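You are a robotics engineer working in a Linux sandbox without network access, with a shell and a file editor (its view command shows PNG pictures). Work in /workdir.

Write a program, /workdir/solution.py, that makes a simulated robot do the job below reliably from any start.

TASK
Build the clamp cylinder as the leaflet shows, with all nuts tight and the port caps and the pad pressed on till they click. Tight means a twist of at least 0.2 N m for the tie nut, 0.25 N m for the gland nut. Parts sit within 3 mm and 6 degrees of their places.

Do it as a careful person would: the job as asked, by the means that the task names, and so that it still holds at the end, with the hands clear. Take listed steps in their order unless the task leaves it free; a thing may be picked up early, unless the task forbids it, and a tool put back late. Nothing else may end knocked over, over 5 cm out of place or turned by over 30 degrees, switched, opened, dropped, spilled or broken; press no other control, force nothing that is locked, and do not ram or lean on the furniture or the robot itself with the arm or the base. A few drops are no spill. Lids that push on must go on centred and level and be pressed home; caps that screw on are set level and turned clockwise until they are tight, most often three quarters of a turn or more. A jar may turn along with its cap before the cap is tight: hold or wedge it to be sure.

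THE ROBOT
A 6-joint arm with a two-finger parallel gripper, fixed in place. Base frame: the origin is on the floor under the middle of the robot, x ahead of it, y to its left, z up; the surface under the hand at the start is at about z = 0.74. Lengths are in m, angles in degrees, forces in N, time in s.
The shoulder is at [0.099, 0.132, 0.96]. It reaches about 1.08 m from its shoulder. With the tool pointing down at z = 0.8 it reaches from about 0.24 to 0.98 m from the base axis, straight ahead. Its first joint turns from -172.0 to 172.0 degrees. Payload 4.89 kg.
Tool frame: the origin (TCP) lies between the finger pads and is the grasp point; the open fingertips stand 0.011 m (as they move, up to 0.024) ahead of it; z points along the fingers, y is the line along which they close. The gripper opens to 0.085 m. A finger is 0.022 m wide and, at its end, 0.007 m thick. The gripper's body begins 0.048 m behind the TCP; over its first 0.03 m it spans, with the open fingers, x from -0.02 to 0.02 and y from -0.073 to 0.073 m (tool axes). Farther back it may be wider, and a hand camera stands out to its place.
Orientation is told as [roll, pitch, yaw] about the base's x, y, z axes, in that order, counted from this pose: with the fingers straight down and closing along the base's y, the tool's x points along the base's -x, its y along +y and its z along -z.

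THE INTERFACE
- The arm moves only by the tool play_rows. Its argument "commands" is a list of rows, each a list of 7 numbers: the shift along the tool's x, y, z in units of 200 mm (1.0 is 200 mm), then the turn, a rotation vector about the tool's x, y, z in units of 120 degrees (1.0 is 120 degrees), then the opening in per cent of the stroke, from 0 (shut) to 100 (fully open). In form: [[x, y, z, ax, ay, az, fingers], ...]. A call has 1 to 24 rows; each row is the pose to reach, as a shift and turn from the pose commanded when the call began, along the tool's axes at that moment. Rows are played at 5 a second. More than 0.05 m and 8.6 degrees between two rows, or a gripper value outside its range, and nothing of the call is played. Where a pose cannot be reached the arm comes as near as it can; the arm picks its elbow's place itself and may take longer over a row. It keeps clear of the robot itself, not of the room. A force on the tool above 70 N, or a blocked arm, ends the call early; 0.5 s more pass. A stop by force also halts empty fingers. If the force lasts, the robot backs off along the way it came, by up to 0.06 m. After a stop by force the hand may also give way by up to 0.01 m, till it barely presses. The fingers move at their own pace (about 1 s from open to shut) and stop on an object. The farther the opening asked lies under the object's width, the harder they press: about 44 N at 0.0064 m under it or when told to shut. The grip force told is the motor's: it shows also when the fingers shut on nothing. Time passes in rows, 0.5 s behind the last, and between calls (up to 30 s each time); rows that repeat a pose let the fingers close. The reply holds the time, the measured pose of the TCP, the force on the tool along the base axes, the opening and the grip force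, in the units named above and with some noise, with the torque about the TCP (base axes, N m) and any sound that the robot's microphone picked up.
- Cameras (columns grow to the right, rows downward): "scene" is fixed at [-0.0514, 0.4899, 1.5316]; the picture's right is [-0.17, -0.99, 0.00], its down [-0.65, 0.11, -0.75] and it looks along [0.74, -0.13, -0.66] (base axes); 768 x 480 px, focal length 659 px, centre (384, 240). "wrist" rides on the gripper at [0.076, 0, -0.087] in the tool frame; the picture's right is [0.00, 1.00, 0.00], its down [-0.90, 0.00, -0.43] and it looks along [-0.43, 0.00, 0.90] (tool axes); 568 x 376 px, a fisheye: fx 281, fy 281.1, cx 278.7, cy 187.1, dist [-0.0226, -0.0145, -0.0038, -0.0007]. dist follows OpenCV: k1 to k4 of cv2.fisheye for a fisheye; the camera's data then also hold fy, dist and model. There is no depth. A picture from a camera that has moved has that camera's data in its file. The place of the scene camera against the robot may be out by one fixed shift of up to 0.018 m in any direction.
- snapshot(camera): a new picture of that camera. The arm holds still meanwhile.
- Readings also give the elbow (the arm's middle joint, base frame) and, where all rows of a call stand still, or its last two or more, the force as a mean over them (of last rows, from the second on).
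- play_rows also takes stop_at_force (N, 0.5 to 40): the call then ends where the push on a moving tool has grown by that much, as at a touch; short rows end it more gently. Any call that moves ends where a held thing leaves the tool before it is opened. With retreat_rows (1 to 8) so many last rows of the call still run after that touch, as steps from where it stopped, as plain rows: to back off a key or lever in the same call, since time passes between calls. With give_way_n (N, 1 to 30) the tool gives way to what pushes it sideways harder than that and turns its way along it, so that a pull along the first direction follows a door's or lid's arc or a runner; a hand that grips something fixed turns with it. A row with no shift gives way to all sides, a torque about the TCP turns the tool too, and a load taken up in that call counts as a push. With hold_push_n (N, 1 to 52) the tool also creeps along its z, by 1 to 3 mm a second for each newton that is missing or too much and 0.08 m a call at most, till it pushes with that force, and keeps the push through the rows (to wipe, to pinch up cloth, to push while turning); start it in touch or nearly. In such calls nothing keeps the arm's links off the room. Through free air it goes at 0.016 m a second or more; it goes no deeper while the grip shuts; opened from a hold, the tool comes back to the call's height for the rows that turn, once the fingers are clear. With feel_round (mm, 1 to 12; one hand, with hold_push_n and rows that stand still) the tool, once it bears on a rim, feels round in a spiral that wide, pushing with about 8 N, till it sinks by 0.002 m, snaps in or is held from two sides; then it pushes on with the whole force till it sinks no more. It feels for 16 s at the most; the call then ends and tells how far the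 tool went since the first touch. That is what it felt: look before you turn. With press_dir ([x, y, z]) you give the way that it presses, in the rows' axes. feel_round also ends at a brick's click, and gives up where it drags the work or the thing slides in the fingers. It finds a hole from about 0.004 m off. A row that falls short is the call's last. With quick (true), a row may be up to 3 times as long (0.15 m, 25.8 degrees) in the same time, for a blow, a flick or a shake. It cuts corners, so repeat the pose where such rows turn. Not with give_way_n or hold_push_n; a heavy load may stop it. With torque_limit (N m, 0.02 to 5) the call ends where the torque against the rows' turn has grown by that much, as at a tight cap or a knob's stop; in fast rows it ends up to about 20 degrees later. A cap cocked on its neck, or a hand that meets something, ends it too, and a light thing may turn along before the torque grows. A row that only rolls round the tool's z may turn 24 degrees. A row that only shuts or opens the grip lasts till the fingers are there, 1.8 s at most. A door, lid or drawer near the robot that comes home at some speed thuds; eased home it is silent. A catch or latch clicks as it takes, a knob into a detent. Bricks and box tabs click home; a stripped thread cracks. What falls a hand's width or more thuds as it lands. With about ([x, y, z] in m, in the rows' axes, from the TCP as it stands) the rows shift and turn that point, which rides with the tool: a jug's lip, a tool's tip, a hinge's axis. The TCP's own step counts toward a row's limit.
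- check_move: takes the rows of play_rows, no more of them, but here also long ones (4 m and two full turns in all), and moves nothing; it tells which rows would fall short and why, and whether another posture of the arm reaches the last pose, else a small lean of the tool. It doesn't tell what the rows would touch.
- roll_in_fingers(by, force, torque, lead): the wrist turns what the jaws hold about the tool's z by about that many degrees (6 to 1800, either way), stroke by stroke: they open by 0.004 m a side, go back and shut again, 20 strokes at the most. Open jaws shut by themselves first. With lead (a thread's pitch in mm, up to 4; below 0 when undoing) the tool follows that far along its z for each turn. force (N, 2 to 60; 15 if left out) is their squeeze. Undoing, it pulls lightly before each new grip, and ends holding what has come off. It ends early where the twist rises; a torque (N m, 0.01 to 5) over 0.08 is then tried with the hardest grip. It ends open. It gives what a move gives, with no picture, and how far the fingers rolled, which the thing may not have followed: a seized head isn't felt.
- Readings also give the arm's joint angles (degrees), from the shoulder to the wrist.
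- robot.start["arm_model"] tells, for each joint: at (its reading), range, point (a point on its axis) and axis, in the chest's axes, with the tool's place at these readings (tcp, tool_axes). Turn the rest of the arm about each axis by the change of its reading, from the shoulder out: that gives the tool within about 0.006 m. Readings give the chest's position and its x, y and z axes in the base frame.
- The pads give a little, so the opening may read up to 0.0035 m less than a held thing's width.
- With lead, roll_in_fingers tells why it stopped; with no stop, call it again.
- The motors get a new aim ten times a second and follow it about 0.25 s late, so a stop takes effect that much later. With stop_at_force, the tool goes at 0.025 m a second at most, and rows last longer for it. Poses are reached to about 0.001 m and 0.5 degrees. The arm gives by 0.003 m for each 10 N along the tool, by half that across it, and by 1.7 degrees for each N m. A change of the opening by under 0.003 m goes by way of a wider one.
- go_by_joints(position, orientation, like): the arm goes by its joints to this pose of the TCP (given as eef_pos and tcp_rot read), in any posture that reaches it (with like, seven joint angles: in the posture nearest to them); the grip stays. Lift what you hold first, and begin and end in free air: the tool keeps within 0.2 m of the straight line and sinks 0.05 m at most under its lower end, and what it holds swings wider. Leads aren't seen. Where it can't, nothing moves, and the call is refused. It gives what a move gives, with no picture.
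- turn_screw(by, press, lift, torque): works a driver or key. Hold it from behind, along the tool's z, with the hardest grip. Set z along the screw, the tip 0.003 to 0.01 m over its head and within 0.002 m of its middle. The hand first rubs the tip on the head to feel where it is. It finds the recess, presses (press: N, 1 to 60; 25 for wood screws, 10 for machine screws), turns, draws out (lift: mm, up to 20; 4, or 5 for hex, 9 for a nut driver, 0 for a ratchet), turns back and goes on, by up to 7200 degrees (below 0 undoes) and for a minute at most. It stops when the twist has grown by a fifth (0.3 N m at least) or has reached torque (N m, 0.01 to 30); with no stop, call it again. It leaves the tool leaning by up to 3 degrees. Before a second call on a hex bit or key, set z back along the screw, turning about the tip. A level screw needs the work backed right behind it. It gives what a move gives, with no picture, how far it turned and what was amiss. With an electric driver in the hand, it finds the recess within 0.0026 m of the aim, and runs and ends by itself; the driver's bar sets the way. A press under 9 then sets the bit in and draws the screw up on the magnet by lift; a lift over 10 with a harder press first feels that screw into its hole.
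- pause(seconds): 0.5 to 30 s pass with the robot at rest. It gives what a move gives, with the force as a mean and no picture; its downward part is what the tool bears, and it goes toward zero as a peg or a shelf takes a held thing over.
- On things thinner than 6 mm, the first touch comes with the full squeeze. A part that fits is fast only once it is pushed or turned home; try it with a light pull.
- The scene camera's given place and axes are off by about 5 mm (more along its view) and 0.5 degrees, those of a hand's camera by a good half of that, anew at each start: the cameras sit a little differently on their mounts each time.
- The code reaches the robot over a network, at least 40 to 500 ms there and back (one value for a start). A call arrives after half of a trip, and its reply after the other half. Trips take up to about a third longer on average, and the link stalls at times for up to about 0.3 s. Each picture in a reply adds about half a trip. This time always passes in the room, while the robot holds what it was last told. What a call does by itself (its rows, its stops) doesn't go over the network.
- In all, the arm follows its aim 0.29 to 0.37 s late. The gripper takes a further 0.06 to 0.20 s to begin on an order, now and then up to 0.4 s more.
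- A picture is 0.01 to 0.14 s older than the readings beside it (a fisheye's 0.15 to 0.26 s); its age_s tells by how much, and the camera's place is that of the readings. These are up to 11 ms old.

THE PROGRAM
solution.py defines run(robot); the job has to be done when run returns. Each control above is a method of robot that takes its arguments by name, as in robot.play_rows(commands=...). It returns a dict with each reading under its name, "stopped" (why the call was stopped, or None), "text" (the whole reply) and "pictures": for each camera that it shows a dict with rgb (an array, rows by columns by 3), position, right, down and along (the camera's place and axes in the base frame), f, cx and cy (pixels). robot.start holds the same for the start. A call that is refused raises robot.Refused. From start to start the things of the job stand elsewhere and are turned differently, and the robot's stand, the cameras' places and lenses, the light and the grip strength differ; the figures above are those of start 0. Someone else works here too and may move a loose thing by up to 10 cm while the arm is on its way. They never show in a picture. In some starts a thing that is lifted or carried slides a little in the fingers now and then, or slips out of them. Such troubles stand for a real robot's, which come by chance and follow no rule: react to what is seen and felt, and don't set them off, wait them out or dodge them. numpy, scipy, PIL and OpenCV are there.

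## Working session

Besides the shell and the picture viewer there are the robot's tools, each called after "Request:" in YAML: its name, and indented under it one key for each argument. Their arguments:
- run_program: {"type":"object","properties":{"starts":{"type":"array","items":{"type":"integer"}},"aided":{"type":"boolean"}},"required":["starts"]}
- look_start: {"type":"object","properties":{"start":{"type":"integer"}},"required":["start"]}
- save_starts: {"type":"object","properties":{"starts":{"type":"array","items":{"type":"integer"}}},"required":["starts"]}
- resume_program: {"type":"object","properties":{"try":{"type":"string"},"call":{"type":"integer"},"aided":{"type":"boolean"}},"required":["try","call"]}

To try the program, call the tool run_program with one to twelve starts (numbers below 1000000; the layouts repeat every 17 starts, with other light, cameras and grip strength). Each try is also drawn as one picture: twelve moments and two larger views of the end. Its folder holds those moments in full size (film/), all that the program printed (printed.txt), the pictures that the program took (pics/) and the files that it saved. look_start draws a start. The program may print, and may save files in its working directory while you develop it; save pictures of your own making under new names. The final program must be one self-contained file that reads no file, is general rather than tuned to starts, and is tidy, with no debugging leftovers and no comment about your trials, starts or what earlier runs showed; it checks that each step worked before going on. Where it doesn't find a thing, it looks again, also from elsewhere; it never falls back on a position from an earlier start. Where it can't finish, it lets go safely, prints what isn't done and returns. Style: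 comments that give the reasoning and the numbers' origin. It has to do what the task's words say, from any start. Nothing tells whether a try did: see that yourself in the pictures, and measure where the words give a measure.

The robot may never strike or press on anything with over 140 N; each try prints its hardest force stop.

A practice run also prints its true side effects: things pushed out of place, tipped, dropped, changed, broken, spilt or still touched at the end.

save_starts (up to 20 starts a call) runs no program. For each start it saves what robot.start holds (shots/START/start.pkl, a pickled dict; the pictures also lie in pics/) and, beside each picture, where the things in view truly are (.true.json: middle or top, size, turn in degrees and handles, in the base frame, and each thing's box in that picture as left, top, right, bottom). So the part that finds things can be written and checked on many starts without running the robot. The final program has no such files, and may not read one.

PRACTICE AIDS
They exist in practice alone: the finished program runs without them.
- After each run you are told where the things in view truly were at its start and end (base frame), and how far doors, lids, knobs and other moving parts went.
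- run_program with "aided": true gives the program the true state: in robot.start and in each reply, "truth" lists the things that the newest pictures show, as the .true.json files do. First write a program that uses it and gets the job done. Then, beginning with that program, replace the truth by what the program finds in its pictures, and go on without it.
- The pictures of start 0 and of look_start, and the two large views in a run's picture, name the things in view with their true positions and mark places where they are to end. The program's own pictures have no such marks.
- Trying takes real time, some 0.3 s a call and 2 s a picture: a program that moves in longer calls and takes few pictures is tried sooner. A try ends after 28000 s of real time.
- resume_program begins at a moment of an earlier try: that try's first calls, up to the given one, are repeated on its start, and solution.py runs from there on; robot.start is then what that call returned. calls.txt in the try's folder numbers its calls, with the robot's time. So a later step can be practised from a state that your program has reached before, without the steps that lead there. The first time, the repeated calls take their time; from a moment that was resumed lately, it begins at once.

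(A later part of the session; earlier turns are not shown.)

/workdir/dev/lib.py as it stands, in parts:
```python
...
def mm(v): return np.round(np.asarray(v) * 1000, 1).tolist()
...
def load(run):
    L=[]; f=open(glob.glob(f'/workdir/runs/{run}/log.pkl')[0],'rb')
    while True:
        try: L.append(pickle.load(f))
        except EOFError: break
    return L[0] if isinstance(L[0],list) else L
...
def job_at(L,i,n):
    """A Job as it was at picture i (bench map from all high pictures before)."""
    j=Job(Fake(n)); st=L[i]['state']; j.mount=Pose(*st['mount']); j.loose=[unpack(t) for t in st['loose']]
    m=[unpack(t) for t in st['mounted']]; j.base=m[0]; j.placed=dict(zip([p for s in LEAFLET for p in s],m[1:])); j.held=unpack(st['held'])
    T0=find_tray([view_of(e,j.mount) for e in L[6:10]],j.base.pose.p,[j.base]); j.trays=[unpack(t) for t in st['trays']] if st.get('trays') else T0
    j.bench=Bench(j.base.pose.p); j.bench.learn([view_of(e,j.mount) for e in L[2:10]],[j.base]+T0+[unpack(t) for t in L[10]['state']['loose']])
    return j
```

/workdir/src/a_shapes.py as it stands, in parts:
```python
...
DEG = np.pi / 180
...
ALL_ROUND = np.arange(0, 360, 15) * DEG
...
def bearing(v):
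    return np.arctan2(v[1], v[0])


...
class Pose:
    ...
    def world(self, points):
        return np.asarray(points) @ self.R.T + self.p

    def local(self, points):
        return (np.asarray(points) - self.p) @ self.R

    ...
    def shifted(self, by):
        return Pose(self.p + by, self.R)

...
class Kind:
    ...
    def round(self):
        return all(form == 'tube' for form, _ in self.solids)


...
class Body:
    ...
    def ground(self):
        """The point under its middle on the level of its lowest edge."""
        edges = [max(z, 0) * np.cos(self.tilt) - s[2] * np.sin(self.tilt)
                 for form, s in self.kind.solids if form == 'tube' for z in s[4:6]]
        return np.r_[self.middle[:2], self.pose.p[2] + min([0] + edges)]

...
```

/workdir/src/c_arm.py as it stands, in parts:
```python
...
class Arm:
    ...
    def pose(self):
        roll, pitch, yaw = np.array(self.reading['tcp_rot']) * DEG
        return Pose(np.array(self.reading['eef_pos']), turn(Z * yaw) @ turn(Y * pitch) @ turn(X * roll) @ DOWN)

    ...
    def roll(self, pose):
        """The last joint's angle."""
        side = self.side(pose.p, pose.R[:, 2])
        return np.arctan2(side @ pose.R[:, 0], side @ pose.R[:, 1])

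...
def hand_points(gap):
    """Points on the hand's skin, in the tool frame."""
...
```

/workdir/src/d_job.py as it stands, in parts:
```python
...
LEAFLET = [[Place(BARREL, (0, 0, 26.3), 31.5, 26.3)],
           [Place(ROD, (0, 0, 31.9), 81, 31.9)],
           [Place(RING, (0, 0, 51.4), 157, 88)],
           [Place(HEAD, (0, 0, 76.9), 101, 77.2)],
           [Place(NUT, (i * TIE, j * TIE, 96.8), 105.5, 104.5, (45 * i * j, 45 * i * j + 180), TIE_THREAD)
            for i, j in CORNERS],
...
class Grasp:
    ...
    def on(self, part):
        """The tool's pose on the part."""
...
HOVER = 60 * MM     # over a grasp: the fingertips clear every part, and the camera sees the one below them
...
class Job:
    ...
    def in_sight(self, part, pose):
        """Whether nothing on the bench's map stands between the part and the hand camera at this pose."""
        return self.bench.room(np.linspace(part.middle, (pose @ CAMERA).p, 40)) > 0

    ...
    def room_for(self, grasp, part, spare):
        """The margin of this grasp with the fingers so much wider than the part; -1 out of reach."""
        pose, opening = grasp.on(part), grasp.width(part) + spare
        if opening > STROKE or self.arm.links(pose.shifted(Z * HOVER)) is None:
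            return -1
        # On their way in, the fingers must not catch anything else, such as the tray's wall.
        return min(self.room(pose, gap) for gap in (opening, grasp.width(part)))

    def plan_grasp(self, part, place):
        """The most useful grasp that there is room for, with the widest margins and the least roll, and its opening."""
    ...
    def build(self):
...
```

```bash
cd /workdir && sed -n 381,760p src/d_job.py
```

```text
                return max(options, key=lambda option: option[0])[1:]
        return None, None

    def plan_drag(self, part):
        """A pose with the shut fingertips on top of the part, and the shortest shift that takes it into the open."""
        self.bench.build([body for body in self.bodies if body is not part], part.ground[2])
        skin = np.vstack(list(part.hulls()))
        top = np.r_[part.middle[:2], skin[:, 2].max()]
        # Leaning fingertips touch with their lower edge, 11 mm from their middle.
        poses = [Pose(top - axes @ [11 * MM * np.sign(lean), 0, tip_reach(0)], axes)
                 for lean, facing in product(np.array([0, 20, -20, 35, -35]) * DEG, ALL_ROUND)
                 for axes in [Grasp(facing, lean).axes]]
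        poses = [pose for pose in poses if self.room(pose, 0) > 0 and self.arm.links(pose.shifted(Z * HOVER)) is not None]
        poses.sort(key=lambda pose: 20 * pose.R[2, 2] - min(self.room(pose, 0) / MM, 7.5) + abs(self.arm.roll(pose)))
        for shift in sorted(lattice(X, Y, 32 * MM, 8 * MM), key=np.linalg.norm):
            there = Body(part.kind, part.pose.shifted(shift))
            if (self.bench.room(skin + shift) >= 7 * MM and self.bench.room(np.array([part.ground + shift / 2])) > 0
                    and any(self.room_for(grasp, there, 8 * MM) >= 5 * MM
                            for grasps in ways_to_take(there) for grasp in grasps if not grasp.shift)):
                for pose in poses:
                    if self.room(pose.shifted(shift), 0) > 0:
                        return pose, shift
        raise Trouble('there is no room for the fingers')

    def drag(self, part):
        """Draws a part out of a nook by the pads' friction on its top, and returns where it should be now."""
        pose, shift = self.plan_drag(part)
        note('drag', part.kind.name, 'lean', round(np.arccos(-pose.R[2, 2]) / DEG), mm(shift))
        self.travel(pose.shifted(Z * 30 * MM), 0)
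        self.arm.feel(-Z * 38 * MM, 3)
        self.arm.play([self.arm.aim.shifted(-Z * MM)] * 2)  # the arm's give turns 1 mm into 3 N
        self.arm.feel(shift, 15, 3 * MM)
        self.arm.go(self.arm.aim.shifted(Z * 30 * MM))
        return part.ground + shift

    def close_on(self, part, grasp):
        """From over the part: feels down round it, makes sure that it is between the fingers, and grips it."""
        pose = grasp.on(part)
        self.arm.go_exactly(pose.shifted(Z * (self.arm.aim.p[2] - pose.p[2] - 8 * MM)))
        if self.arm.feel(pose.p - self.arm.aim.p, 5, 4.5 * MM):
            raise Trouble('the fingers met something on the way down')
        self.confirm(part, 3.5 * MM)
        self.arm.grip(0)
        # The pads give, so the gap may read up to 3.5 mm under the part's width.
        if not -4.5 * MM < self.arm.gap - grasp.width(part) < 2 * MM:
            raise Trouble(f'the fingers shut to {self.arm.gap / MM:.0f} mm')
        self.arm.bite = self.arm.gap
        # The fingers centre what they grip, and square up what lies askew.
        askew = wrap(4 * (grasp.facing - bearing(part.pose.R[:, 2]))) / 4 if part.lying else 0
        self.held = Body(part.kind, self.arm.pose.inverse() @ part.pose.turned(Z * askew, part.middle))
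        self.held.pose = self.held.pose.shifted(-Y * self.held.middle[1])

    def take(self, place):
        """Picks up a part for this place, upright and from straight above; it may have to be moved or righted first."""
        for _ in range(TRIES):
            part = min((body for body in self.loose if body.kind is place.kind), default=None,
                       key=lambda body: body.tilt + np.linalg.norm(body.pose.p - self.arm.shoulder))
            if not part:
                raise Trouble('it is not to be seen on the bench')
            grasp, opening = self.plan_grasp(part, place)
            try:
                if grasp:
                    note('grasp', part.kind.name, round(part.tilt / DEG), [round(a / DEG) for a in (grasp.facing, grasp.lean, grasp.right)], grasp.shift)
                    self.travel(grasp.on(part).shifted(Z * HOVER), opening)
                    self.confirm(part, 7 * MM)
                    self.close_on(part, grasp)
                else:
                    spot = self.drag(part)
            except Trouble:
                self.misses = self.misses[-5:] + [grasp.on(part)] if grasp else []
                self.hints.append(part.ground)
                raise
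            finally:
                self.loose.remove(part)  # it is in the fingers now, or else it has to be looked for afresh
            if not grasp:
                self.examine(spot)
            elif part.standing and grasp == Grasp(grasp.facing):
                return
            else:
                self.set_down(grasp.lean - grasp.right)
        raise Trouble('it does not come to stand upright')

    def free_spot(self, lean):
        """The tool's pose, at this lean, on the nearest spot where the held part can be taken well again."""
        kind, now = self.held.kind, self.carried
        self.bench.build(self.bodies)
        spots = np.r_[now.middle[:2], self.base.pose.p[2]] + lattice(X, Y, 0.42, 15 * MM)
        ring = np.vstack([heading(ALL_ROUND) * r * (kind.width / 2 + 22 * MM) for r in (0.3, 0.65, 1)])
        facings = sorted(bearing(self.arm.aim.R[:, 0]) + wrap(2 * ALL_ROUND[:12]), key=lambda facing: -heading(facing) @ self.arm.aim.R[:, 0])
        for spot in sorted(spots, key=lambda spot: np.linalg.norm(spot - now.middle)):
            if self.bench.room(spot + ring) < 12 * MM:
                continue
            for facing in facings:
                goal = Pose(spot, Grasp(facing, lean).axes)
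                goal = goal.shifted(spot - Body(kind, goal @ self.held.pose).ground)
                part = Body(kind, goal @ self.held.pose)
                if (self.arm.links(goal.shifted(Z * HOVER)) is not None
                        and self.room(goal, self.arm.gap + 10 * MM, self.held) >= 7 * MM
                        and any(self.room_for(grasp, part, 16 * MM) >= 7 * MM for grasp in next(ways_to_take(part)))):
                    return goal
        raise Trouble('there is no free spot to set it down')

    def set_down(self, lean=0.0):
        self.travel(self.free_spot(lean).shifted(Z * 20 * MM))
        self.arm.feel(-Z * 26 * MM, 4, 2 * MM)
        part = self.carried
        tilt = min(np.array(part.kind.rests) * DEG, key=lambda tilt: abs(tilt - part.tilt))
        yaw = bearing(part.pose.R[:, 2 if part.lying else 0])
        self.loose.append(resting(part.kind, np.r_[part.middle[:2], self.base.pose.p[2]], tilt, yaw))
        self.release(part.kind)
        if lean and part.standing:  # the two ends of a lying cap look alike, so it may have been set on its head
            self.examine(self.loose.pop().ground)

    def release(self, kind):
        """Opens the fingers round a part of this kind, and lifts them off it."""
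        self.held = None
        if self.arm.opening < kind.width + 5 * MM:
            self.arm.grip(kind.width + 10 * MM)
        if self.arm.aim.p[2] < BENCH_Z + 0.25:
            self.arm.go(self.within_reach(self.arm.aim.shifted(Z * (kind.height - kind.tips + 20 * MM))))

    def sits_well(self, bumped):
        """Looks how the part sits in the fingers.  In free air it can only have slid down them, which is allowed for
        while they still hold 4.5 mm of it.  A bump may have pushed it across, and that looks the same to the camera."""
        views, axes, part = [self.look()], self.arm.pose.R, self.carried
        near = best_shift(views, part, np.arange(-6, 20)[:, None] * MM * axes[:, 2], self.bodies)
        seen = fit(views, near, (0.5, 1, 4, 0, 0, 3), self.bodies, axes)
        slid = (seen.pose.p - part.pose.p) @ axes[:, 2]
        note('in hand', mm((seen.pose.p - part.pose.p) @ axes), round(seen.score, 2))
        most = 2 * MM if bumped else part.kind.height - part.kind.tips - 4.5 * MM
        if seen.score < 0.2 or not -2 * MM < slid < most:
            return False
        if abs(slid) < 1.5 * MM:  # within the fit's own scatter
            seen.pose = seen.pose.shifted(-slid * axes[:, 2])
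        self.held = Body(part.kind, self.arm.pose.inverse() @ seen.pose)
        return True

    def first_facing(self, place):
        """A nut is put on with the wrist rolled back, ready for the first stroke."""
        return self.facing(place) + (place.thread.swing * DEG if place.thread else 0)

    def holding_at(self, place, height):
        """The tool's pose that has the held part on its place at this height."""
        goal = self.at(place, height).pose
        tool = goal @ self.held.pose.inverse()
        if place.kind.round:
            tool = tool.turned(Z * (self.first_facing(place) - bearing(tool.R[:, 0])), goal.p)
        return tool

    def bring(self, place, bumped):
        """Carries the held part to just over its place."""
        self.travel(self.holding_at(place, place.entry + 16))
        if not self.sits_well(bumped):
            self.set_down()
            raise Trouble('it has slid in the fingers')
        self.arm.go_exactly(self.holding_at(place, place.entry + 4))

    # ---- fitting

    def lower(self, place):
        """Lowers the held part till it bears.  If it stops on a rim, feels round for the way in."""
        end = place.touch - (0 if place.kind is RING else 7)
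        for feel_round in (False, True):
            if feel_round:
                self.arm.play([self.arm.aim] * 2, hold_push_n=10, feel_round=3)
            self.arm.feel(Z * (end - self.height(self.carried)) * MM, 6)
            if self.height(self.carried) < place.touch + 2.5:
                return
        raise Trouble(f'it sticks {self.height(self.carried) - place.touch:.0f} mm too high')

    def is_fast(self):
        """Whether the held part stands a light pull."""
        self.arm.relax()
        fast = self.arm.feel(Z * 5 * MM, 4, 0.7 * MM)
        self.arm.relax()
        return fast

    def press(self, place):
        """Presses till it clicks.  The arm gives, so that each 4 mm add about 7 N."""
        self.arm.sounds = ''
        self.lower(place)
        for _ in range(5):
            if 'snap' in self.arm.sounds:
                break
            self.arm.feel(-Z * 4 * MM, 15, 0.5 * MM)
        if 'snap' not in self.arm.sounds and not self.is_fast():
            raise Trouble('it does not click')
        self.arm.relax()

    def on_nut(self, place, left, rolled):
        """The tool on a nut that has so many degrees left to go, rolled to one end of its swing (-1 or 1)."""
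        nut = self.at(place, place.home[2] + place.thread.pitch * max(left, 0) / 360)
        return Grasp(self.facing(place) - rolled * place.thread.swing * DEG).on(nut)

    def screw(self, place):
        """Starts a nut on its thread, and runs it down to a good half turn short of its seat."""
        thread, wide = place.thread, place.kind.width + 7 * MM
        stroke = 2 * thread.swing
        self.lower(place)
        self.arm.relax()
        self.arm.feel(-Z * 2 * MM, 10, MM)
        start, axis = self.arm.aim, self.carried.pose.p
        poses = [start.turned(-Z * angle * DEG, axis) for angle in np.arange(8, stroke + 1, 8)]
        if self.arm.play(poses + poses[-1:], torque_limit=0.15):
            self.arm.go(start)
            raise Trouble('it binds at the start of its thread')
        if not self.is_fast():
            raise Trouble('its thread has not caught')
        left = min(thread.turn - stroke, (self.height(self.carried) - place.home[2]) / thread.pitch * 360)
        self.held = None
        self.arm.grip(wide)
        self.arm.go_exactly(self.on_nut(place, left, 1))
        while left - stroke > 200:
            # A light grip (2 to 3 mm under the width) would slip before the thread came to harm.
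            self.arm.regrip(self.on_nut(place, left - stroke / 2, -1), wide, place.kind.width - 4 * MM)
            if self.arm.roll_by(stroke * DEG, 23.9 * DEG, torque_limit=0.15):
                break
            left -= stroke

    def put_on(self, place, stuck):
        """One try: takes a part from the bench, or the one that is stuck short of its place, and fits it."""
        if stuck:
            grasp = Grasp(self.first_facing(place))
            self.travel(grasp.on(stuck).shifted(Z * HOVER), place.kind.width + 10 * MM)
            self.close_on(stuck, grasp)
        else:
            bumped = bool(self.held)
            if not self.held:
                self.take(place)
            self.bring(place, bumped)
        (self.screw if place.thread else self.press if place.clicks else self.lower)(place)

    def install(self, place):
        """Puts a part on its place, whatever happens to it on the way."""
        stuck = None
        for _ in range(2 * TRIES):
            fitted = attempt(place.kind, self.put_on, place, stuck)
            stuck = None
            if not fitted and self.lift_off(place):
                continue
            try:
                over_place = np.linalg.norm((self.arm.pose.p - self.at(place).pose.p)[:2]) < 30 * MM
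                self.release(place.kind)
                stuck = self.find_at(place) if over_place else None
                if not stuck:
                    self.survey()
                # A nut is still short of home here.  A plain part that has slid home by itself is as good as fitted.
                elif fitted if place.thread else self.is_home(stuck, place) and (fitted or not place.clicks):
                    self.placed[place] = self.at(place)
                    return
            except Trouble as trouble:
                report(place.kind, trouble)
        raise Failure(f'the {place.kind.name} would not go on')

    def lift_off(self, place):
        """After a trouble: whether the part still hangs straight in the fingers, and has come up clear of its place."""
        if not self.held or self.held.tilt < 170 * DEG:
            return False
        try:
            self.arm.play([self.arm.aim] * 2)
            rise = place.entry + 10 - self.height(self.carried)
            return rise < 0 or not self.arm.feel(Z * rise * MM, 12, 3 * MM)
        except Trouble:
            return False

    def do_up(self, place, twist, pace):
        """Turns a nut on by this angle a row till the wrist shows the twist, and returns by how many degrees."""
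        wide, swing_, turned = place.kind.width + 7 * MM, place.thread.swing * DEG, 0.0
        # The fingers slip round a nut till they lie on two of its flats.  Taking it again where they were let go
        # makes the angle the nut's own.
        rolled = self.let_go.get(place, -1)
        grasp = self.on_nut(place, 100, rolled)
        self.travel(grasp.shifted(Z * (place.kind.height + 12 * MM)), wide)
        self.arm.go_exactly(grasp.shifted(Z * (place.kind.height + 2 * MM)))
        if self.arm.feel(grasp.p - self.arm.aim.p, 6, 3 * MM):
            raise Trouble('the fingers met something on the way down')
        while turned < place.thread.turn * DEG:
            self.arm.regrip(grasp, wide, 0)
            if abs(self.arm.gap - place.kind.width) > 4 * MM:
                raise Trouble('it is not between the fingers')
            # A grip under 26 N slips before the whole margin is reached, and has to do with less of it.
            goal = twist * np.clip(self.arm.reading['gripper_force'] / 26, 0.88, 1)
            tight = self.arm.roll_by((1 - rolled) * swing_, pace, torque_limit=goal) and self.hold_twist(goal)
            stroke = self.arm.roll(self.arm.pose) - self.arm.roll(grasp)
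            turned += stroke
            if tight:
                self.let_go[place] = np.clip(rolled + (stroke - 5 * DEG) / swing_, -1, 0.95)  # 5: the pads' give
                self.release(place.kind)
                note('did up', round(turned / DEG, 1))
                return turned / DEG
            rolled, grasp = -1, self.on_nut(place, 100, -1)
        raise Trouble('it turns on and on')

    def hold_twist(self, twist):
        """After a stop the wrist springs back; turns on in small steps till it shows the twist at rest."""
        for _ in range(15):
            self.arm.roll_by(0.6 * DEG, 0.3 * DEG)
            if self.arm.reading['ft_torque'][2] > twist:
                return True
        return False

    def tighten(self, places):
        """Snug first, so that the head stays level.  Then round after round, as each nut eases its neighbours: till
        none turns any further, which takes three rounds at most (after that only the fingers slip)."""
        kind, twist = places[0].kind, places[0].thread.twist
        rounds = 0
        for _ in range(TRIES):
            try:
                # The arm follows 0.3 s late: at 1.5 degrees a row it goes on by only 2 degrees after a stop.
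                turns = [self.do_up(place, *((twist, 1.5 * DEG) if rounds else (twist / 2, 6 * DEG))) for place in places]
                settled = rounds >= 3 or (rounds and max(turns) < 18)
                if settled and all(self.is_home(self.find_at(place), place) for place in places):
                    return
                rounds += 1
            except Trouble as trouble:
                report(kind, trouble)
                attempt(kind, self.release, kind)
        raise Failure(f'a {kind.name} does not get tight on its seat')

    def build(self):
        if not any(attempt(BASE, self.find_base) for _ in range(3)):
            raise Failure('the base was not found')
        attempt(BASE, self.survey)
        for step in LEAFLET:
            for place in step:
                self.install(place)
            if step[0].thread:
                self.tighten(step)
            self.steps_done += 1
        # The caps and the pad are the only parts that a later touch could have taken off again.
        for place in [place for place in self.placed if place.clicks]:
            if not self.is_home(self.find_at(place), place):
                del self.placed[place]
                self.install(place)

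    def stand_clear(self):
        """Sets down what the fingers may still hold, and lifts the open hand well over everything."""
        if self.held:
            kind = self.held.kind
            if not attempt(kind, self.set_down):
                self.release(kind)
        up = self.within_reach(self.arm.aim.shifted(Z * max(0, BENCH_Z + 0.3 - self.arm.aim.p[2])))
        self.arm.go(up)
        self.arm.grip(STROKE)


def report(kind, trouble):
    print(f'{kind.name}: {trouble}')
    note('TROUBLE', trouble)


def attempt(kind, action, *arguments):
    """Does something to a part of this kind, and returns whether that went without trouble."""
    try:
        action(*arguments)
    except Trouble as trouble:
        report(kind, trouble)
        return False
    return True


def run(robot):
    job = Job(robot)
    try:
        job.build()
        print('The clamp cylinder is built: all nuts are tight, and the caps and the pad have clicked on.')
    except (Trouble, Failure) as reason:
        left = [kind.name for step in LEAFLET[job.steps_done:] for kind in dict.fromkeys(p.kind for p in step)]
        print(f'Stopped, as {reason}.  Not done: {", ".join(left) or "the last check"}.')
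    attempt(BASE, job.stand_clear)
```

```bash
cd /workdir && cat dev/wrap.py dev/full.py dev/drop.py; cat dev/plans.py; cat dev/p2.py; cat dev/map.py; cat dev/ed.py; cat dev/lib.py
```

```text
# ---- development harness (not part of the final program)
import pickle, time, os, sys
REC = None
class Rec:
    def __init__(s, robot):
        global REC
        REC = s
        s.r = robot; s.start = robot.start; s.Refused = robot.Refused; s.n = 0; s.np = 0; s.cap = 2000; s.log = open('log.pkl', 'wb'); s.truth = None; s.f = open('trace.txt', 'w'); s.t0 = time.time(); s.t = robot.start.get('t', 0); s.last = {k: v for k, v in s.start.items() if k not in ('pictures', 'truth')}; s.job = None
    def __getattr__(s, name):
        def f(**kw):
            if s.t > s.cap: raise Failure('dev time cap')
            r = getattr(s.r, name)(**kw); s.n += 1
            if name == 'snapshot':
                print(s.n, 'snap', s.np, file=s.f, flush=True); s.keep(dict(pic=r['pictures'][kw['camera']], n=s.n, read=s.last, truth=r.get('truth'), state=state_of(s.job) if s.job and s.job.base else None))
            else:
                s.last = {k: v for k, v in r.items() if k not in ('pictures', 'truth')}; s.t = r.get('t', s.t)
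                known = ('t:', 'eef_pos', 'tcp_rot', 'force:', 'mean force', 'ft_torque', 'finger_gap', 'gripper_force', 'joint angles', 'elbow', 'joints allow', 'chest')
                extra = ' | '.join(l for l in r['text'].splitlines() if not l.startswith(known))
                extra = extra.replace('the force on the tool changed by as much as was asked', 'FORCE').split("; the commanded pose now lies")[0] + ''.join(' | ' + l for l in r['text'].splitlines() if 'sound' in l)
                o = ' '.join(f'{k[:9]}={v}' for k, v in kw.items() if k != 'commands')
                j = s.job; p = np.array(r['eef_pos'])
                if j and j.base:
                    ro, pi, ya = np.array(r['tcp_rot']) * DEG
                    tool = Pose(p, turn(Z * ya) @ turn(Y * pi) @ turn(X * ro) @ DOWN)
                    p = ('foot', mm(j.base.pose.local((tool @ j.held.pose).p))) if j.held else ('tcp', mm(j.base.pose.local(p)))
                    F, T = (np.round(np.array(v) @ j.base.pose.R, 2).tolist() for v in (r.get('mean force', r.get('force')), r['ft_torque']))
                    F = np.round(F, 1).tolist()
                else: p = ('', mm(p)); F = T = ''
                print(s.n, 't%.0f/%.0f' % (s.t, time.time() - s.t0), name[:4], len(kw.get('commands', [])), o, *p, r.get('tcp_rot'), 'F', F, 'T', T, 'g', mm(r.get('finger_gap')), round(r.get('gripper_force')), extra, file=s.f, flush=True)
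            return r
        return f
    def keep(s, d):
        pickle.dump(d, s.log); s.log.flush(); s.np += 1
        if d['truth'] and s.job and s.job.base:
            s.truth = d['truth']
def note(*a):
    print('   #', *a, file=REC.f, flush=True)
def mm(v): return np.round(np.asarray(v) * 1000, 1).tolist()
def pack(b): return b and (b.kind.name, b.pose.p.copy(), b.pose.R.copy(), b.score)
def unpack(t): return t and Body({k.name: k for k in PARTS + [BASE, TRAY]}[t[0]], Pose(t[1], t[2]), t[3])
def state_of(j):
    return dict(mount=(j.mount.p, j.mount.R), loose=[pack(b) for b in j.loose], mounted=[pack(b) for b in j.mounted], held=pack(j.held), trays=[pack(b) for b in j.trays])
def true_nuts(j,tag=''):
    if j.robot.start.get('truth') is None: return
    j.robot.snapshot(camera='wrist'); T=j.robot.truth
    t=min((t for t in T if 'nut' in t['name']),key=lambda t:np.linalg.norm((t['centre']-j.arm.pose.p)[:2]))
    note('true',tag,t['yaw'],t['centre'][2],'tool',j.arm.reading['tcp_rot'][2],'T',j.arm.reading['ft_torque'][2],'gap',mm(j.arm.gap))
class Dev(Job):
    def hold_twist(self,twist):
        true_nuts(self,'stop'); r=Job.hold_twist(self,twist); true_nuts(self,'held %s'%r); return r
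def run(robot):
    r=Rec(robot); r.cap=3100; j=Dev(r); r.job=j
    try:
        j.build(); print('DONE', round(r.t), 's', r.n, 'calls')
    except (Trouble, Failure) as e:
        print('FAILED',e); r.cap=1e9; j.look(); j.look('scene')
    r.cap=1e9; j.stand_clear()
NAMES={'barrel':'cylinder barrel','head':'cylinder head','blue port cap':'port cap','red port cap':'port cap'}
class Done(Exception): pass
class Dev(Job):
    lost=(); mode=None; testing=False
    def missing(self):
        wanted=Counter(p.kind for s in LEAFLET for p in s if p not in self.placed)
        return list(wanted-Counter(b.kind for b in self.loose)-Counter(self.lost))
    def truths(self,kind): return [t for t in self.robot.truth or [] if t['name']==NAMES.get(kind.name,kind.name)]
    def tell(self,tag,kind,near):
        T=self.truths(kind)
        if T:
            t=min(T,key=lambda t:np.linalg.norm((t['centre']-near)[:2])); note(tag,'truth',mm(self.base.pose.local(t['centre'])),t['tilt'])
    def overview(self):
        views=[]; seen={}
        look=self.look
        def spy(*a):
            v=look(*a)
            for t in self.truths(self.kind) if self.testing else []:
                if all(np.linalg.norm((t['centre']-b.middle)[:2])>0.012 for b in self.bodies if b.kind.name!='base'): seen[tuple(mm(self.base.pose.local(t['centre'])))]=t['tilt']
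            return v
        self.look=spy
        try: views=Job.overview(self)
        finally: del self.look
        if self.testing: note('LANDED',seen)
        return views
    def examine(self,spot):
        r=Job.examine(self,spot)
        if self.testing: self.tell('examine %s'%r,self.kind,spot)
        return r
    def bring(self,place,bumped):
        if not self.testing: return Job.bring(self,place,bumped)
        rng=self.rng
        if self.mode is None:
            self.arm.go(self.arm.aim.shifted(Z*0.02)); self.look(); self.tell('HELD',place.kind,self.arm.pose.p); self.set_down(); raise Done
        mode,self.mode=self.mode,None
        if mode=='lift':
            h=rng.uniform(0.05,0.14); rows=self.arm.line(self.arm.aim,self.within_reach(self.arm.aim.shifted(Z*0.18)))
            self.arm.bite=0; self.arm.play(rows+rows[-1:],[0 if p.p[2]-self.arm.aim.p[2]<h-0.02 else STROKE for p in rows+rows[-1:]])
        else:
            s=rng.choice([-1,1])
            xyz={'tray':lambda:self.base.pose.local(self.trays[0].pose.world([rng.uniform(-.035,.035),rng.uniform(-.02,.02),0.04])),
                 'base':lambda:[s*rng.uniform(.06,.095),rng.uniform(-.05,.05),0.04],
                 'side':lambda:[rng.uniform(-.08,.08),s*rng.uniform(.075,.09),0.03],
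                 'leaflet':lambda:[rng.uniform(-.2,.2),-0.15,0.04],
                 'carry':lambda:[rng.uniform(-.2,.2),rng.uniform(-.1,.15),0.17]}[mode]()
            self.bench.build(self.bodies); P=self.base.pose.world(xyz)
            def options():
                for dz in np.arange(0,0.2,0.015):
                    for f in sorted(ALL_ROUND,key=lambda f:abs(self.arm.roll(Pose(P,Grasp(f).axes)))):
                        g=Pose(P,Grasp(f).axes); g=g.shifted(P+Z*dz-(g@self.held.pose).p)
                        if self.room(g,self.arm.gap+0.012,self.held,True)>=0.007: yield g
            self.travel(next(options())); note('drop at',mm(self.base.pose.local(self.carried.pose.p))); self.arm.grip(self.arm.gap+0.012)
        self.held=None; self.t0=self.robot.t; self.robot.cap=self.robot.t+330
        raise Trouble('DROPPED '+mode)
def run(robot):
    r=Rec(robot); j=Dev(r); r.job=j; n=int(os.getcwd().split('start')[-1]); j.rng=rng=np.random.default_rng(n+SEED)
    j.find_base(); j.survey()
    if n%3:
        for step in LEAFLET[:4]: j.install(step[0])
    kinds=[NUT,NUT,NUT,NUT,BLUE_CAP,RED_CAP,BUSH,WIPER,GLAND,PAD] if n%3 else [BARREL,ROD,RING,HEAD,BARREL,ROD,RING,HEAD,PAD,NUT]
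    j.testing=True; j.lost=[]
    while r.t<1150 and kinds:
        j.kind=kind=kinds.pop(rng.integers(len(kinds))); place=next(p for s in LEAFLET for p in s if p.kind is kind)
        if kind in j.lost and kind is not NUT: continue
        j.mode=mode=rng.choice(['lift','carry'] if kind in (BARREL,ROD,HEAD) else ['lift','tray','base','side','leaflet','carry'],p=[.85,.15] if kind in (BARREL,ROD,HEAD) else [.4,.17,.1,.1,.1,.13])
        note('=== TEST',kind.name,mode); r.cap=r.t+330; j.t0=r.t
        hide=[b for b in j.loose if b.kind is NUT][1:] if kind is NUT else []
        for b in hide: b.kind=XNUT
        j.lost+=[NUT]*len(hide)
        try: j.install(place)
        except Done: res='ok'
        except Failure as e:
            res='FAILED'; r.cap=1e9; j.look(); j.look('scene'); attempt(kind,j.release,kind); j.loose=[b for b in j.loose if b.kind is not kind]; j.lost.append(kind)
        else: res='installed'
        for b in hide: b.kind=NUT; j.lost.remove(NUT)
        note('=== RESULT',kind.name,mode,res,round(r.t-j.t0)); print('==',kind.name,mode,res,round(r.t-j.t0))
    r.cap=1e9; j.stand_clear(); j.look('scene')
XNUT=Kind('x','steel',NUT.solids,NUT.width,NUT.tips)
def report(kind,trouble): note('TROUBLE',trouble)
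SEED=0
exec(open('/workdir/dev/lib.py').read())
def note(*a): pass
ims=[]
for run in sorted(glob.glob('/workdir/runs/018*')):
    run=run.split('/')[-1]; L=load(run)
    if len(L)<12 or run in ('015_start8','016_start11','016_start14') or not L[10]['state']['loose']: continue
    j=job_at(L,10,int(run.split('start')[1])); out=[]
    if len(ims)<8: j.bench.build(j.bodies); ims.append(cv2.resize(np.uint8(255*(j.bench.heights/0.266)**0.6),(400,400)))
    for place in [p for s in LEAFLET for p in s]:
        P=[b for b in j.loose if b.kind is place.kind]
        if not P: continue
        part=min(P,key=lambda b:np.linalg.norm(b.pose.p-j.arm.shoulder)); g,o=j.plan_grasp(part,place)
        if not g or g!=Grasp(g.facing): out.append((part.kind.name[:8],g and round(g.lean/DEG),g and g.shift))
        j.loose.remove(part); j.placed[place]=j.at(place)
    print(run,out)
cv2.imwrite('/workdir/v/a.png',np.vstack([np.hstack(ims[:4]),np.hstack(ims[4:8])]))
exec(open('/workdir/dev/lib.py').read())
def note(*a): pass
for run,i in [('018_start0',125),('018_start1',38),('018_start1',128),('018_start2',125),('018_start9',32),('018_start11',113),('018_start5',70),('018_start5',88),('018_start7',57)]:
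    n=int(run.split('start')[1]); L=load(run); j=job_at(L,i,n); P=np.array(L[i]['read']['eef_pos'])
    part=min(j.loose,key=lambda b:np.linalg.norm((b.middle-P)[:2])); place=next(p for s in LEAFLET for p in s if p.kind is part.kind); t0=time.time()
    g,o=j.plan_grasp(part,place)
    print(run,i,part.kind.name,round(part.tilt/DEG),mm(j.base.pose.local(part.middle)),g and ([round(a/DEG) for a in (g.facing,g.lean,g.right)],g.shift,mm(o),'room',mm(j.room_for(g,part,o-g.width(part))),'sight',j.in_sight(part,g.on(part))),round(time.time()-t0,1),'s')
    if not g: p,s=j.plan_drag(part); print('  drag',mm(s))
exec(open('/workdir/dev/lib.py').read())
ims=[]
for a in sys.argv[1:]:
    run=a; n=int(run.split('start')[1]); L=load(run); j=job_at(L,10,n%17); j.bench.build(j.bodies); B=j.bench
    im=np.dstack([np.uint8(np.clip(B.heights*2500,0,255))]*3); im[B.bare&(B.heights==0)]=(60,40,0)
    v=[view_of(e,j.mount) for e in L[6:10]]
    c=sum(w.from_above(w.rgb*w.usable[...,None],B.centre+Z*0.06,B.HALF,B.CELL) for w in v)/np.maximum(sum(w.from_above(w.usable,B.centre+Z*0.06,B.HALF,B.CELL) for w in v),1)[...,None]
    c=np.uint8(c.clip(0,255))[...,::-1].copy(); e=cv2.Canny(np.uint8(B.unknown>0)*255,50,100); c[e>0]=(0,255,0)
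    ims.append(np.hstack([im,c])[::-1])
cv2.imwrite('/workdir/v/map.png',np.vstack(ims))
A,B,C,D=('/workdir/src/'+n for n in ('a_shapes.py','b_vision.py','c_arm.py','d_job.py'))
def sub(path, old, new):
    s=open(path).read(); assert s.count(old)==1, (s.count(old), old); open(path,'w').write(s.replace(old,new))
def block(path,start,end,new):
    s=open(path).read(); assert s.count(start)==1,(s.count(start),start); i=s.index(start); j=s.index(end,i) if end else len(s); open(path,'w').write(s[:i]+new+s[j:])
import glob,pickle,time,json,sys
exec(''.join(open(f).read() for f in sorted(glob.glob('/workdir/src/*.py'))))
def mm(v): return np.round(np.asarray(v) * 1000, 1).tolist()
class Fake:
    def __init__(s,n=0): s.start=pickle.load(open(f'/workdir/shots/{n}/start.pkl','rb'))
def note(*a): print('   #',*a)
def load(run):
    L=[]; f=open(glob.glob(f'/workdir/runs/{run}/log.pkl')[0],'rb')
    while True:
        try: L.append(pickle.load(f))
        except EOFError: break
    return L[0] if isinstance(L[0],list) else L
KINDS={k.name:k for k in PARTS+[BASE,TRAY]}; KINDS['x']=NUT
def unpack(t): return t and Body(KINDS[t[0]], Pose(t[1], t[2]), t[3])
def view_of(e,mount=None): return View(e['pic'],e['read']['finger_gap'],mount or Pose(*e['state']['mount']))
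def job_at(L,i,n):
    """A Job as it was at picture i (bench map from all high pictures before)."""
    j=Job(Fake(n)); st=L[i]['state']; j.mount=Pose(*st['mount']); j.loose=[unpack(t) for t in st['loose']]
    m=[unpack(t) for t in st['mounted']]; j.base=m[0]; j.placed=dict(zip([p for s in LEAFLET for p in s],m[1:])); j.held=unpack(st['held'])
    T0=find_tray([view_of(e,j.mount) for e in L[6:10]],j.base.pose.p,[j.base]); j.trays=[unpack(t) for t in st['trays']] if st.get('trays') else T0
    j.bench=Bench(j.base.pose.p); j.bench.learn([view_of(e,j.mount) for e in L[2:10]],[j.base]+T0+[unpack(t) for t in L[10]['state']['loose']])
    return j
```

```bash
cd /workdir && grep -n -B6 -A6 "met something" runs/019_start*/trace.txt | cut -c1-230 | head -60; cat runs/019_start26/printed.txt | head
```

```text
runs/019_start26/trace.txt-1001-869 snap 125
runs/019_start26/trace.txt-1002-   # confirm blue port cap [1.0, -1.2, 0.0] 0.63 0.95 1.0
runs/019_start26/trace.txt-1003-870 t2022/3224 play 6  tcp [403.5, -130.9, 80.0] [0.0, -0.3, 150.1] F [-0.3, -0.6, 0.7] T [-0.02, -0.02, -0.01] g 35.3 0 
runs/019_start26/trace.txt-1004-871 t2023/3225 play 2  tcp [403.1, -131.6, 78.8] [0.0, -0.3, 150.1] F [0.5, -0.9, 0.5] T [0.04, 0.01, 0.02] g 35.3 0 
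runs/019_start26/trace.txt-1005-872 t2025/3227 play 2  tcp [404.2, -132.0, 78.1] [0.0, 0.2, 150.1] F [-0.5, -0.1, -0.3] T [-0.01, -0.03, 0.0] g 35.3 0 
runs/019_start26/trace.txt-1006-873 t2028/3229 play 13 stop_at_f=5 tcp [405.0, -133.0, 48.4] [0.2, 0.1, 150.1] F [0.6, 0.1, 0.4] T [0.01, -0.02, -0.01] g 35.8 0 stopped in row 10: FORCE
runs/019_start26/trace.txt:1007:   # TROUBLE the fingers met something on the way down
runs/019_start26/trace.txt-1008-874 t2029/3230 play 2  tcp [405.5, -131.9, 78.6] [0.0, 0.2, 150.1] F [-0.2, -0.4, 0.0] T [0.0, -0.01, -0.02] g 35.8 0 
runs/019_start26/trace.txt-1009-875 t2032/3232 play 6  tcp [404.8, -123.5, 300.5] [-0.1, 0.2, 150.1] F [-0.1, -0.3, -0.6] T [0.01, 0.01, -0.01] g 35.8 0 
runs/019_start26/trace.txt-1010-876 t2036/3234 play 15  tcp [-175.8, 34.9, 302.4] [-0.3, 0.2, 89.9] F [1.0, 0.5, 0.8] T [0.03, 0.02, 0.03] g 85.0 0 
runs/019_start26/trace.txt-1011-877 snap 126
runs/019_start26/trace.txt-1012-878 t2039/3237 play 7  tcp [-219.7, 205.2, 301.0] [0.1, 0.1, 89.9] F [-0.1, -0.1, 0.1] T [-0.01, -0.0, 0.03] g 85.0 0 
runs/019_start26/trace.txt-1013-879 snap 127
--
runs/019_start26/trace.txt-1040-   # confirm blue port cap [-0.1, -0.0, 0.0] 0.61 0.92 1.0
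runs/019_start26/trace.txt-1041-902 t2117/3319 play 6  tcp [389.6, -45.1, 80.7] [0.0, 0.0, 135.2] F [-0.2, -0.7, -0.3] T [0.01, -0.01, 0.0] g 35.3 0 
runs/019_start26/trace.txt-1042-903 t2119/3320 play 2  tcp [389.7, -45.1, 80.8] [0.0, 0.0, 135.2] F [-0.1, -0.3, 0.8] T [0.01, 0.02, -0.04] g 35.3 0 
runs/019_start26/trace.txt-1043-904 t2120/3321 play 2  tcp [389.7, -45.1, 80.8] [0.0, 0.0, 134.7] F [-0.2, -0.5, 0.2] T [0.01, 0.02, 0.0] g 35.3 0 
runs/019_start26/trace.txt-1044-905 t2122/3322 play 2  tcp [391.2, -44.6, 80.5] [0.0, 0.0, 134.7] F [0.1, -0.1, -0.2] T [-0.01, -0.0, -0.01] g 35.3 0 
runs/019_start26/trace.txt-1045-906 t2125/3324 play 13 stop_at_f=5 tcp [390.4, -45.0, 40.0] [0.2, -0.1, 134.7] F [-1.4, -0.3, -0.3] T [-0.02, -0.01, 0.02] g 35.3 0 stopped in row 11: FORCE
runs/019_start26/trace.txt:1046:   # TROUBLE the fingers met something on the way down
runs/019_start26/trace.txt-1047-907 t2127/3325 play 2  tcp [389.9, -45.9, 71.2] [0.0, 0.0, 134.7] F [-0.0, 0.3, -0.8] T [0.0, -0.01, 0.0] g 35.3 0 
runs/019_start26/trace.txt-1048-908 t2129/3326 play 7  tcp [388.9, -43.9, 301.0] [0.0, 0.0, 134.7] F [0.1, -0.7, 0.4] T [0.01, 0.0, 0.0] g 35.3 0 
runs/019_start26/trace.txt-1049-909 t2133/3329 play 14  tcp [-180.5, 38.0, 300.4] [0.0, -0.3, 149.9] F [-0.7, -0.7, 1.2] T [-0.02, 0.03, 0.01] g 84.8 0 
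runs/019_start26/trace.txt-1050-910 snap 137
runs/019_start26/trace.txt-1051-911 t2136/3332 play 5  tcp [-226.7, 205.4, 299.0] [-0.1, -0.3, 149.9] F [-0.4, -0.5, 0.4] T [-0.0, 0.02, 0.08] g 84.8 0 
runs/019_start26/trace.txt-1052-912 snap 138
tie nut: it slipped out of the fingers
tie nut: it slipped out of the fingers
blue port cap: the fingers met something on the way down
blue port cap: the fingers met something on the way down
gland nut: its thread has not caught
DONE 2770 s 1172 calls
```

```bash
cd /workdir && python3 dev/map.py 019_start26 019_start17 && ls runs/019_start26 | head -20
```

```text
calls.txt
film
film.png
log.pkl
pics
printed.txt
solution.py
trace.txt
```

View /workdir/v/map.png

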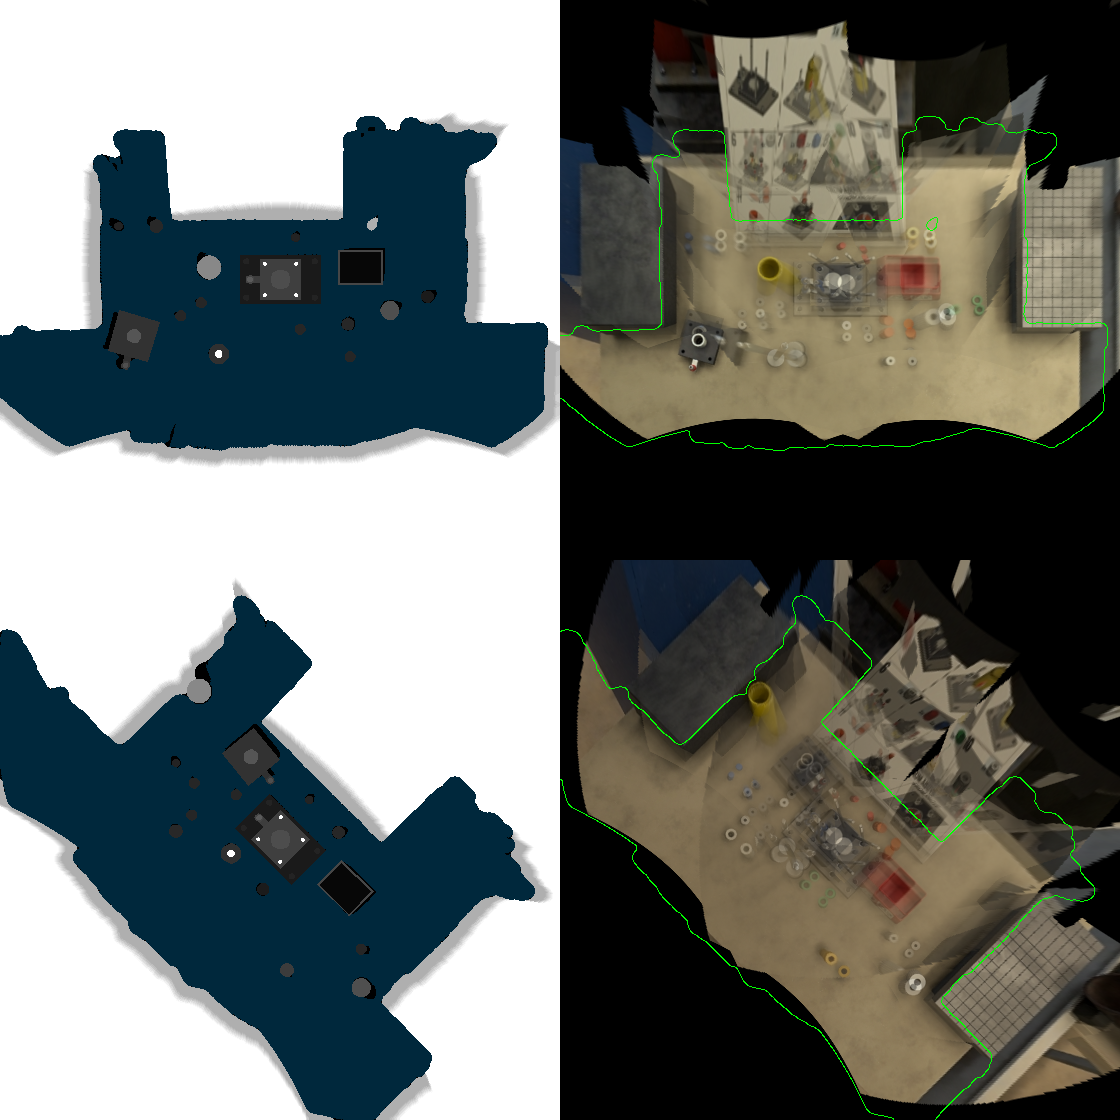

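```bash
cd /workdir && sed -n 995,1075p runs/019_start26/trace.txt | cut -c1-200 | grep -n "#\|stop"; python3 -c "
import json,glob
for f in glob.glob('shots/9/pics/*scene*.true.json')+glob.glob('shots/9/*scene*.true.json'):
    for t in json.load(open(f)): print(t)
" | cut -c1-220
```

```text
1:   # find_at tie nut [-39.6, 39.2, 97.5] 0.71 0.96
4:   # find_at tie nut [38.5, -38.7, 96.6] 0.57 0.96
5:   # grasp blue port cap 0 [330, 0, 0] 0
8:   # confirm blue port cap [1.0, -1.2, 0.0] 0.63 0.95 1.0
12:873 t2028/3229 play 13 stop_at_f=5 tcp [405.0, -133.0, 48.4] [0.2, 0.1, 150.1] F [0.6, 0.1, 0.4] T [0.01, -0.02, -0.01] g 35.8 0 stopped in row 10: FORCE
13:   # TROUBLE the fingers met something on the way down
24:   # survey 4 [('blue port cap', 0.42)] missing ['gland bush'] tray [([-199.9, -30.4, 0.0], np.float64(0.53))]
32:   # examined [391.8, -45.4] blue port cap tilt 0 at [390.6, -44.7, 7.1] score 0.59 close 0.41 colour 0.95
41:   # examined [-242.4, -150.1] gland bush tilt 0 at [-227.6, -135.7, 12.0] score 0.58 close 0.47 colour 0.75
42:   # grasp blue port cap 0 [315, 0, 0] 0
46:   # confirm blue port cap [-0.1, -0.0, 0.0] 0.61 0.92 1.0
51:906 t2125/3324 play 13 stop_at_f=5 tcp [390.4, -45.0, 40.0] [0.2, -0.1, 134.7] F [-1.4, -0.3, -0.3] T [-0.02, -0.01, 0.02] g 35.3 0 stopped in row 11: FORCE
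52:   # TROUBLE the fingers met something on the way down
64:   # survey 4 [('blue port cap', 0.42)] missing ['gland bush'] tray [([-200.3, -31.1, 0.0], np.float64(0.48))]
72:   # examined [391.5, -45.4] blue port cap tilt 0 at [390.8, -44.6, 7.1] score 0.60 close 0.43 colour 0.92
80:   # examined [-224.9, -150.1] gland bush tilt 0 at [-227.6, -135.9, 12.0] score 0.56 close 0.46 colour 0.60
81:   # grasp blue port cap 0 [210, 0, 0] 0
time_s
things
```

```bash
cd /workdir && cat > dev/p3.py <<'E'
exec(open('/workdir/dev/lib.py').read())
def note(*a): pass
L=load('019_start26')
for i in (125,136):
    j=job_at(L,i,9); P=np.array(L[i]['read']['eef_pos'])
    part=min(j.loose,key=lambda b:np.linalg.norm((b.middle-P)[:2])); print(part.kind.name,mm(j.base.pose.local(part.middle)),round(bearing(j.base.pose.R[:,0])/DEG))
    j.bench.build([b for b in j.bodies if b is not part],part.ground[2])
    for f in ALL_ROUND:
        g=Grasp(f); pose=g.on(part); H=j.base.pose.local(pose.world(hand_points(0.035))); low=H[H[:,2]<0.07]
        print(round(f/DEG),[mm(j.room_for(g,part,s)) for s in (.016,.008)],round(j.arm.roll(pose)/DEG),[j.in_sight(part,pose.shifted(Z*z)) for z in (0,HOVER)],mm(low[:,0].max()))
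    print(j.plan_grasp(part,LEAFLET[5][0]))
E
python3 dev/p3.py
```

```text
blue port cap [405.1, -133.0, 7.1] 180
0 [7.5, 7.5] -93 [np.True_, np.True_] 424.6
15 [7.5, 7.5] -108 [np.True_, np.True_] 432.4
30 [2.5, 2.5] -123 [np.True_, np.True_] 443.8
45 [0.0, 0.0] -138 [np.True_, np.True_] 452.6
60 [0.0, 0.0] -153 [np.True_, np.True_] 458.2
75 [-1000, -1000] -168 [np.True_, np.True_] 460.1
90 [-1000, -1000] 177 [np.True_, np.True_] 458.3
105 [0.0, 0.0] 162 [np.True_, np.True_] 460.1
120 [0.0, 0.0] 147 [np.True_, np.True_] 458.2
135 [0.0, 0.0] 132 [np.True_, np.True_] 452.6
150 [0.0, 0.0] 117 [False, np.True_] 443.8
165 [0.0, 0.0] 102 [False, np.True_] 432.3
180 [0.0, 0.0] 87 [False, np.True_] 424.6
195 [0.0, 0.0] 72 [np.True_, np.True_] 432.4
210 [2.5, 2.5] 57 [np.True_, np.True_] 443.8
225 [0.0, 0.0] 42 [np.True_, np.True_] 452.6
240 [0.0, 0.0] 27 [np.True_, np.True_] 458.2
255 [0.0, 0.0] 12 [np.True_, np.True_] 460.1
270 [0.0, 0.0] -3 [np.True_, np.True_] 458.3
285 [0.0, 0.0] -18 [np.True_, np.True_] 460.1
300 [0.0, 0.0] -33 [np.True_, np.True_] 458.2
315 [0.0, 0.0] -48 [np.True_, np.True_] 452.6
330 [5.0, 5.0] -63 [np.True_, np.True_] 443.8
345 [7.5, 7.5] -78 [np.True_, np.True_] 432.3
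(Grasp(facing=np.float64(6.021385919380437), lean=np.float64(0.0), shift=0, right=0.0), 0.035)
blue port cap [390.6, -44.7, 7.1] 180
0 [12.5, 12.5] -95 [np.True_, np.True_] 410.1
15 [12.5, 12.5] -110 [np.True_, np.True_] 417.9
30 [12.5, 12.5] -125 [np.True_, np.True_] 429.3
45 [7.5, 7.5] -140 [np.True_, np.True_] 438.1
60 [5.0, 5.0] -155 [np.True_, np.True_] 443.7
75 [-1000, -1000] -170 [np.True_, np.True_] 445.6
90 [-1000, -1000] 175 [np.True_, np.True_] 443.8
105 [2.5, 2.5] 160 [np.True_, np.True_] 445.6
120 [5.0, 5.0] 145 [np.True_, np.True_] 443.7
135 [7.5, 7.5] 130 [np.True_, np.True_] 438.1
150 [12.5, 12.5] 115 [np.True_, np.True_] 429.3
165 [7.5, 7.5] 100 [np.True_, np.True_] 417.8
180 [7.5, 7.5] 85 [np.True_, np.True_] 410.1
195 [7.5, 7.5] 70 [np.True_, np.True_] 417.9
210 [12.5, 12.5] 55 [np.True_, np.True_] 429.3
225 [7.5, 7.5] 40 [np.True_, np.True_] 438.1
240 [5.0, 5.0] 25 [np.True_, np.True_] 443.7
255 [2.5, 2.5] 10 [np.True_, np.True_] 445.6
270 [5.0, 5.0] -5 [np.True_, np.True_] 443.8
285 [2.5, 2.5] -20 [np.True_, np.True_] 445.6
300 [5.0, 5.0] -35 [np.True_, np.True_] 443.7
315 [7.5, 7.5] -50 [np.True_, np.True_] 438.1
330 [12.5, 12.5] -65 [np.True_, np.True_] 429.3
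345 [12.5, 12.5] -80 [np.True_, np.True_] 417.8
(Grasp(facing=np.float64(3.6651914291880923), lean=np.float64(0.0), shift=0, right=0.0), 0.035)
```

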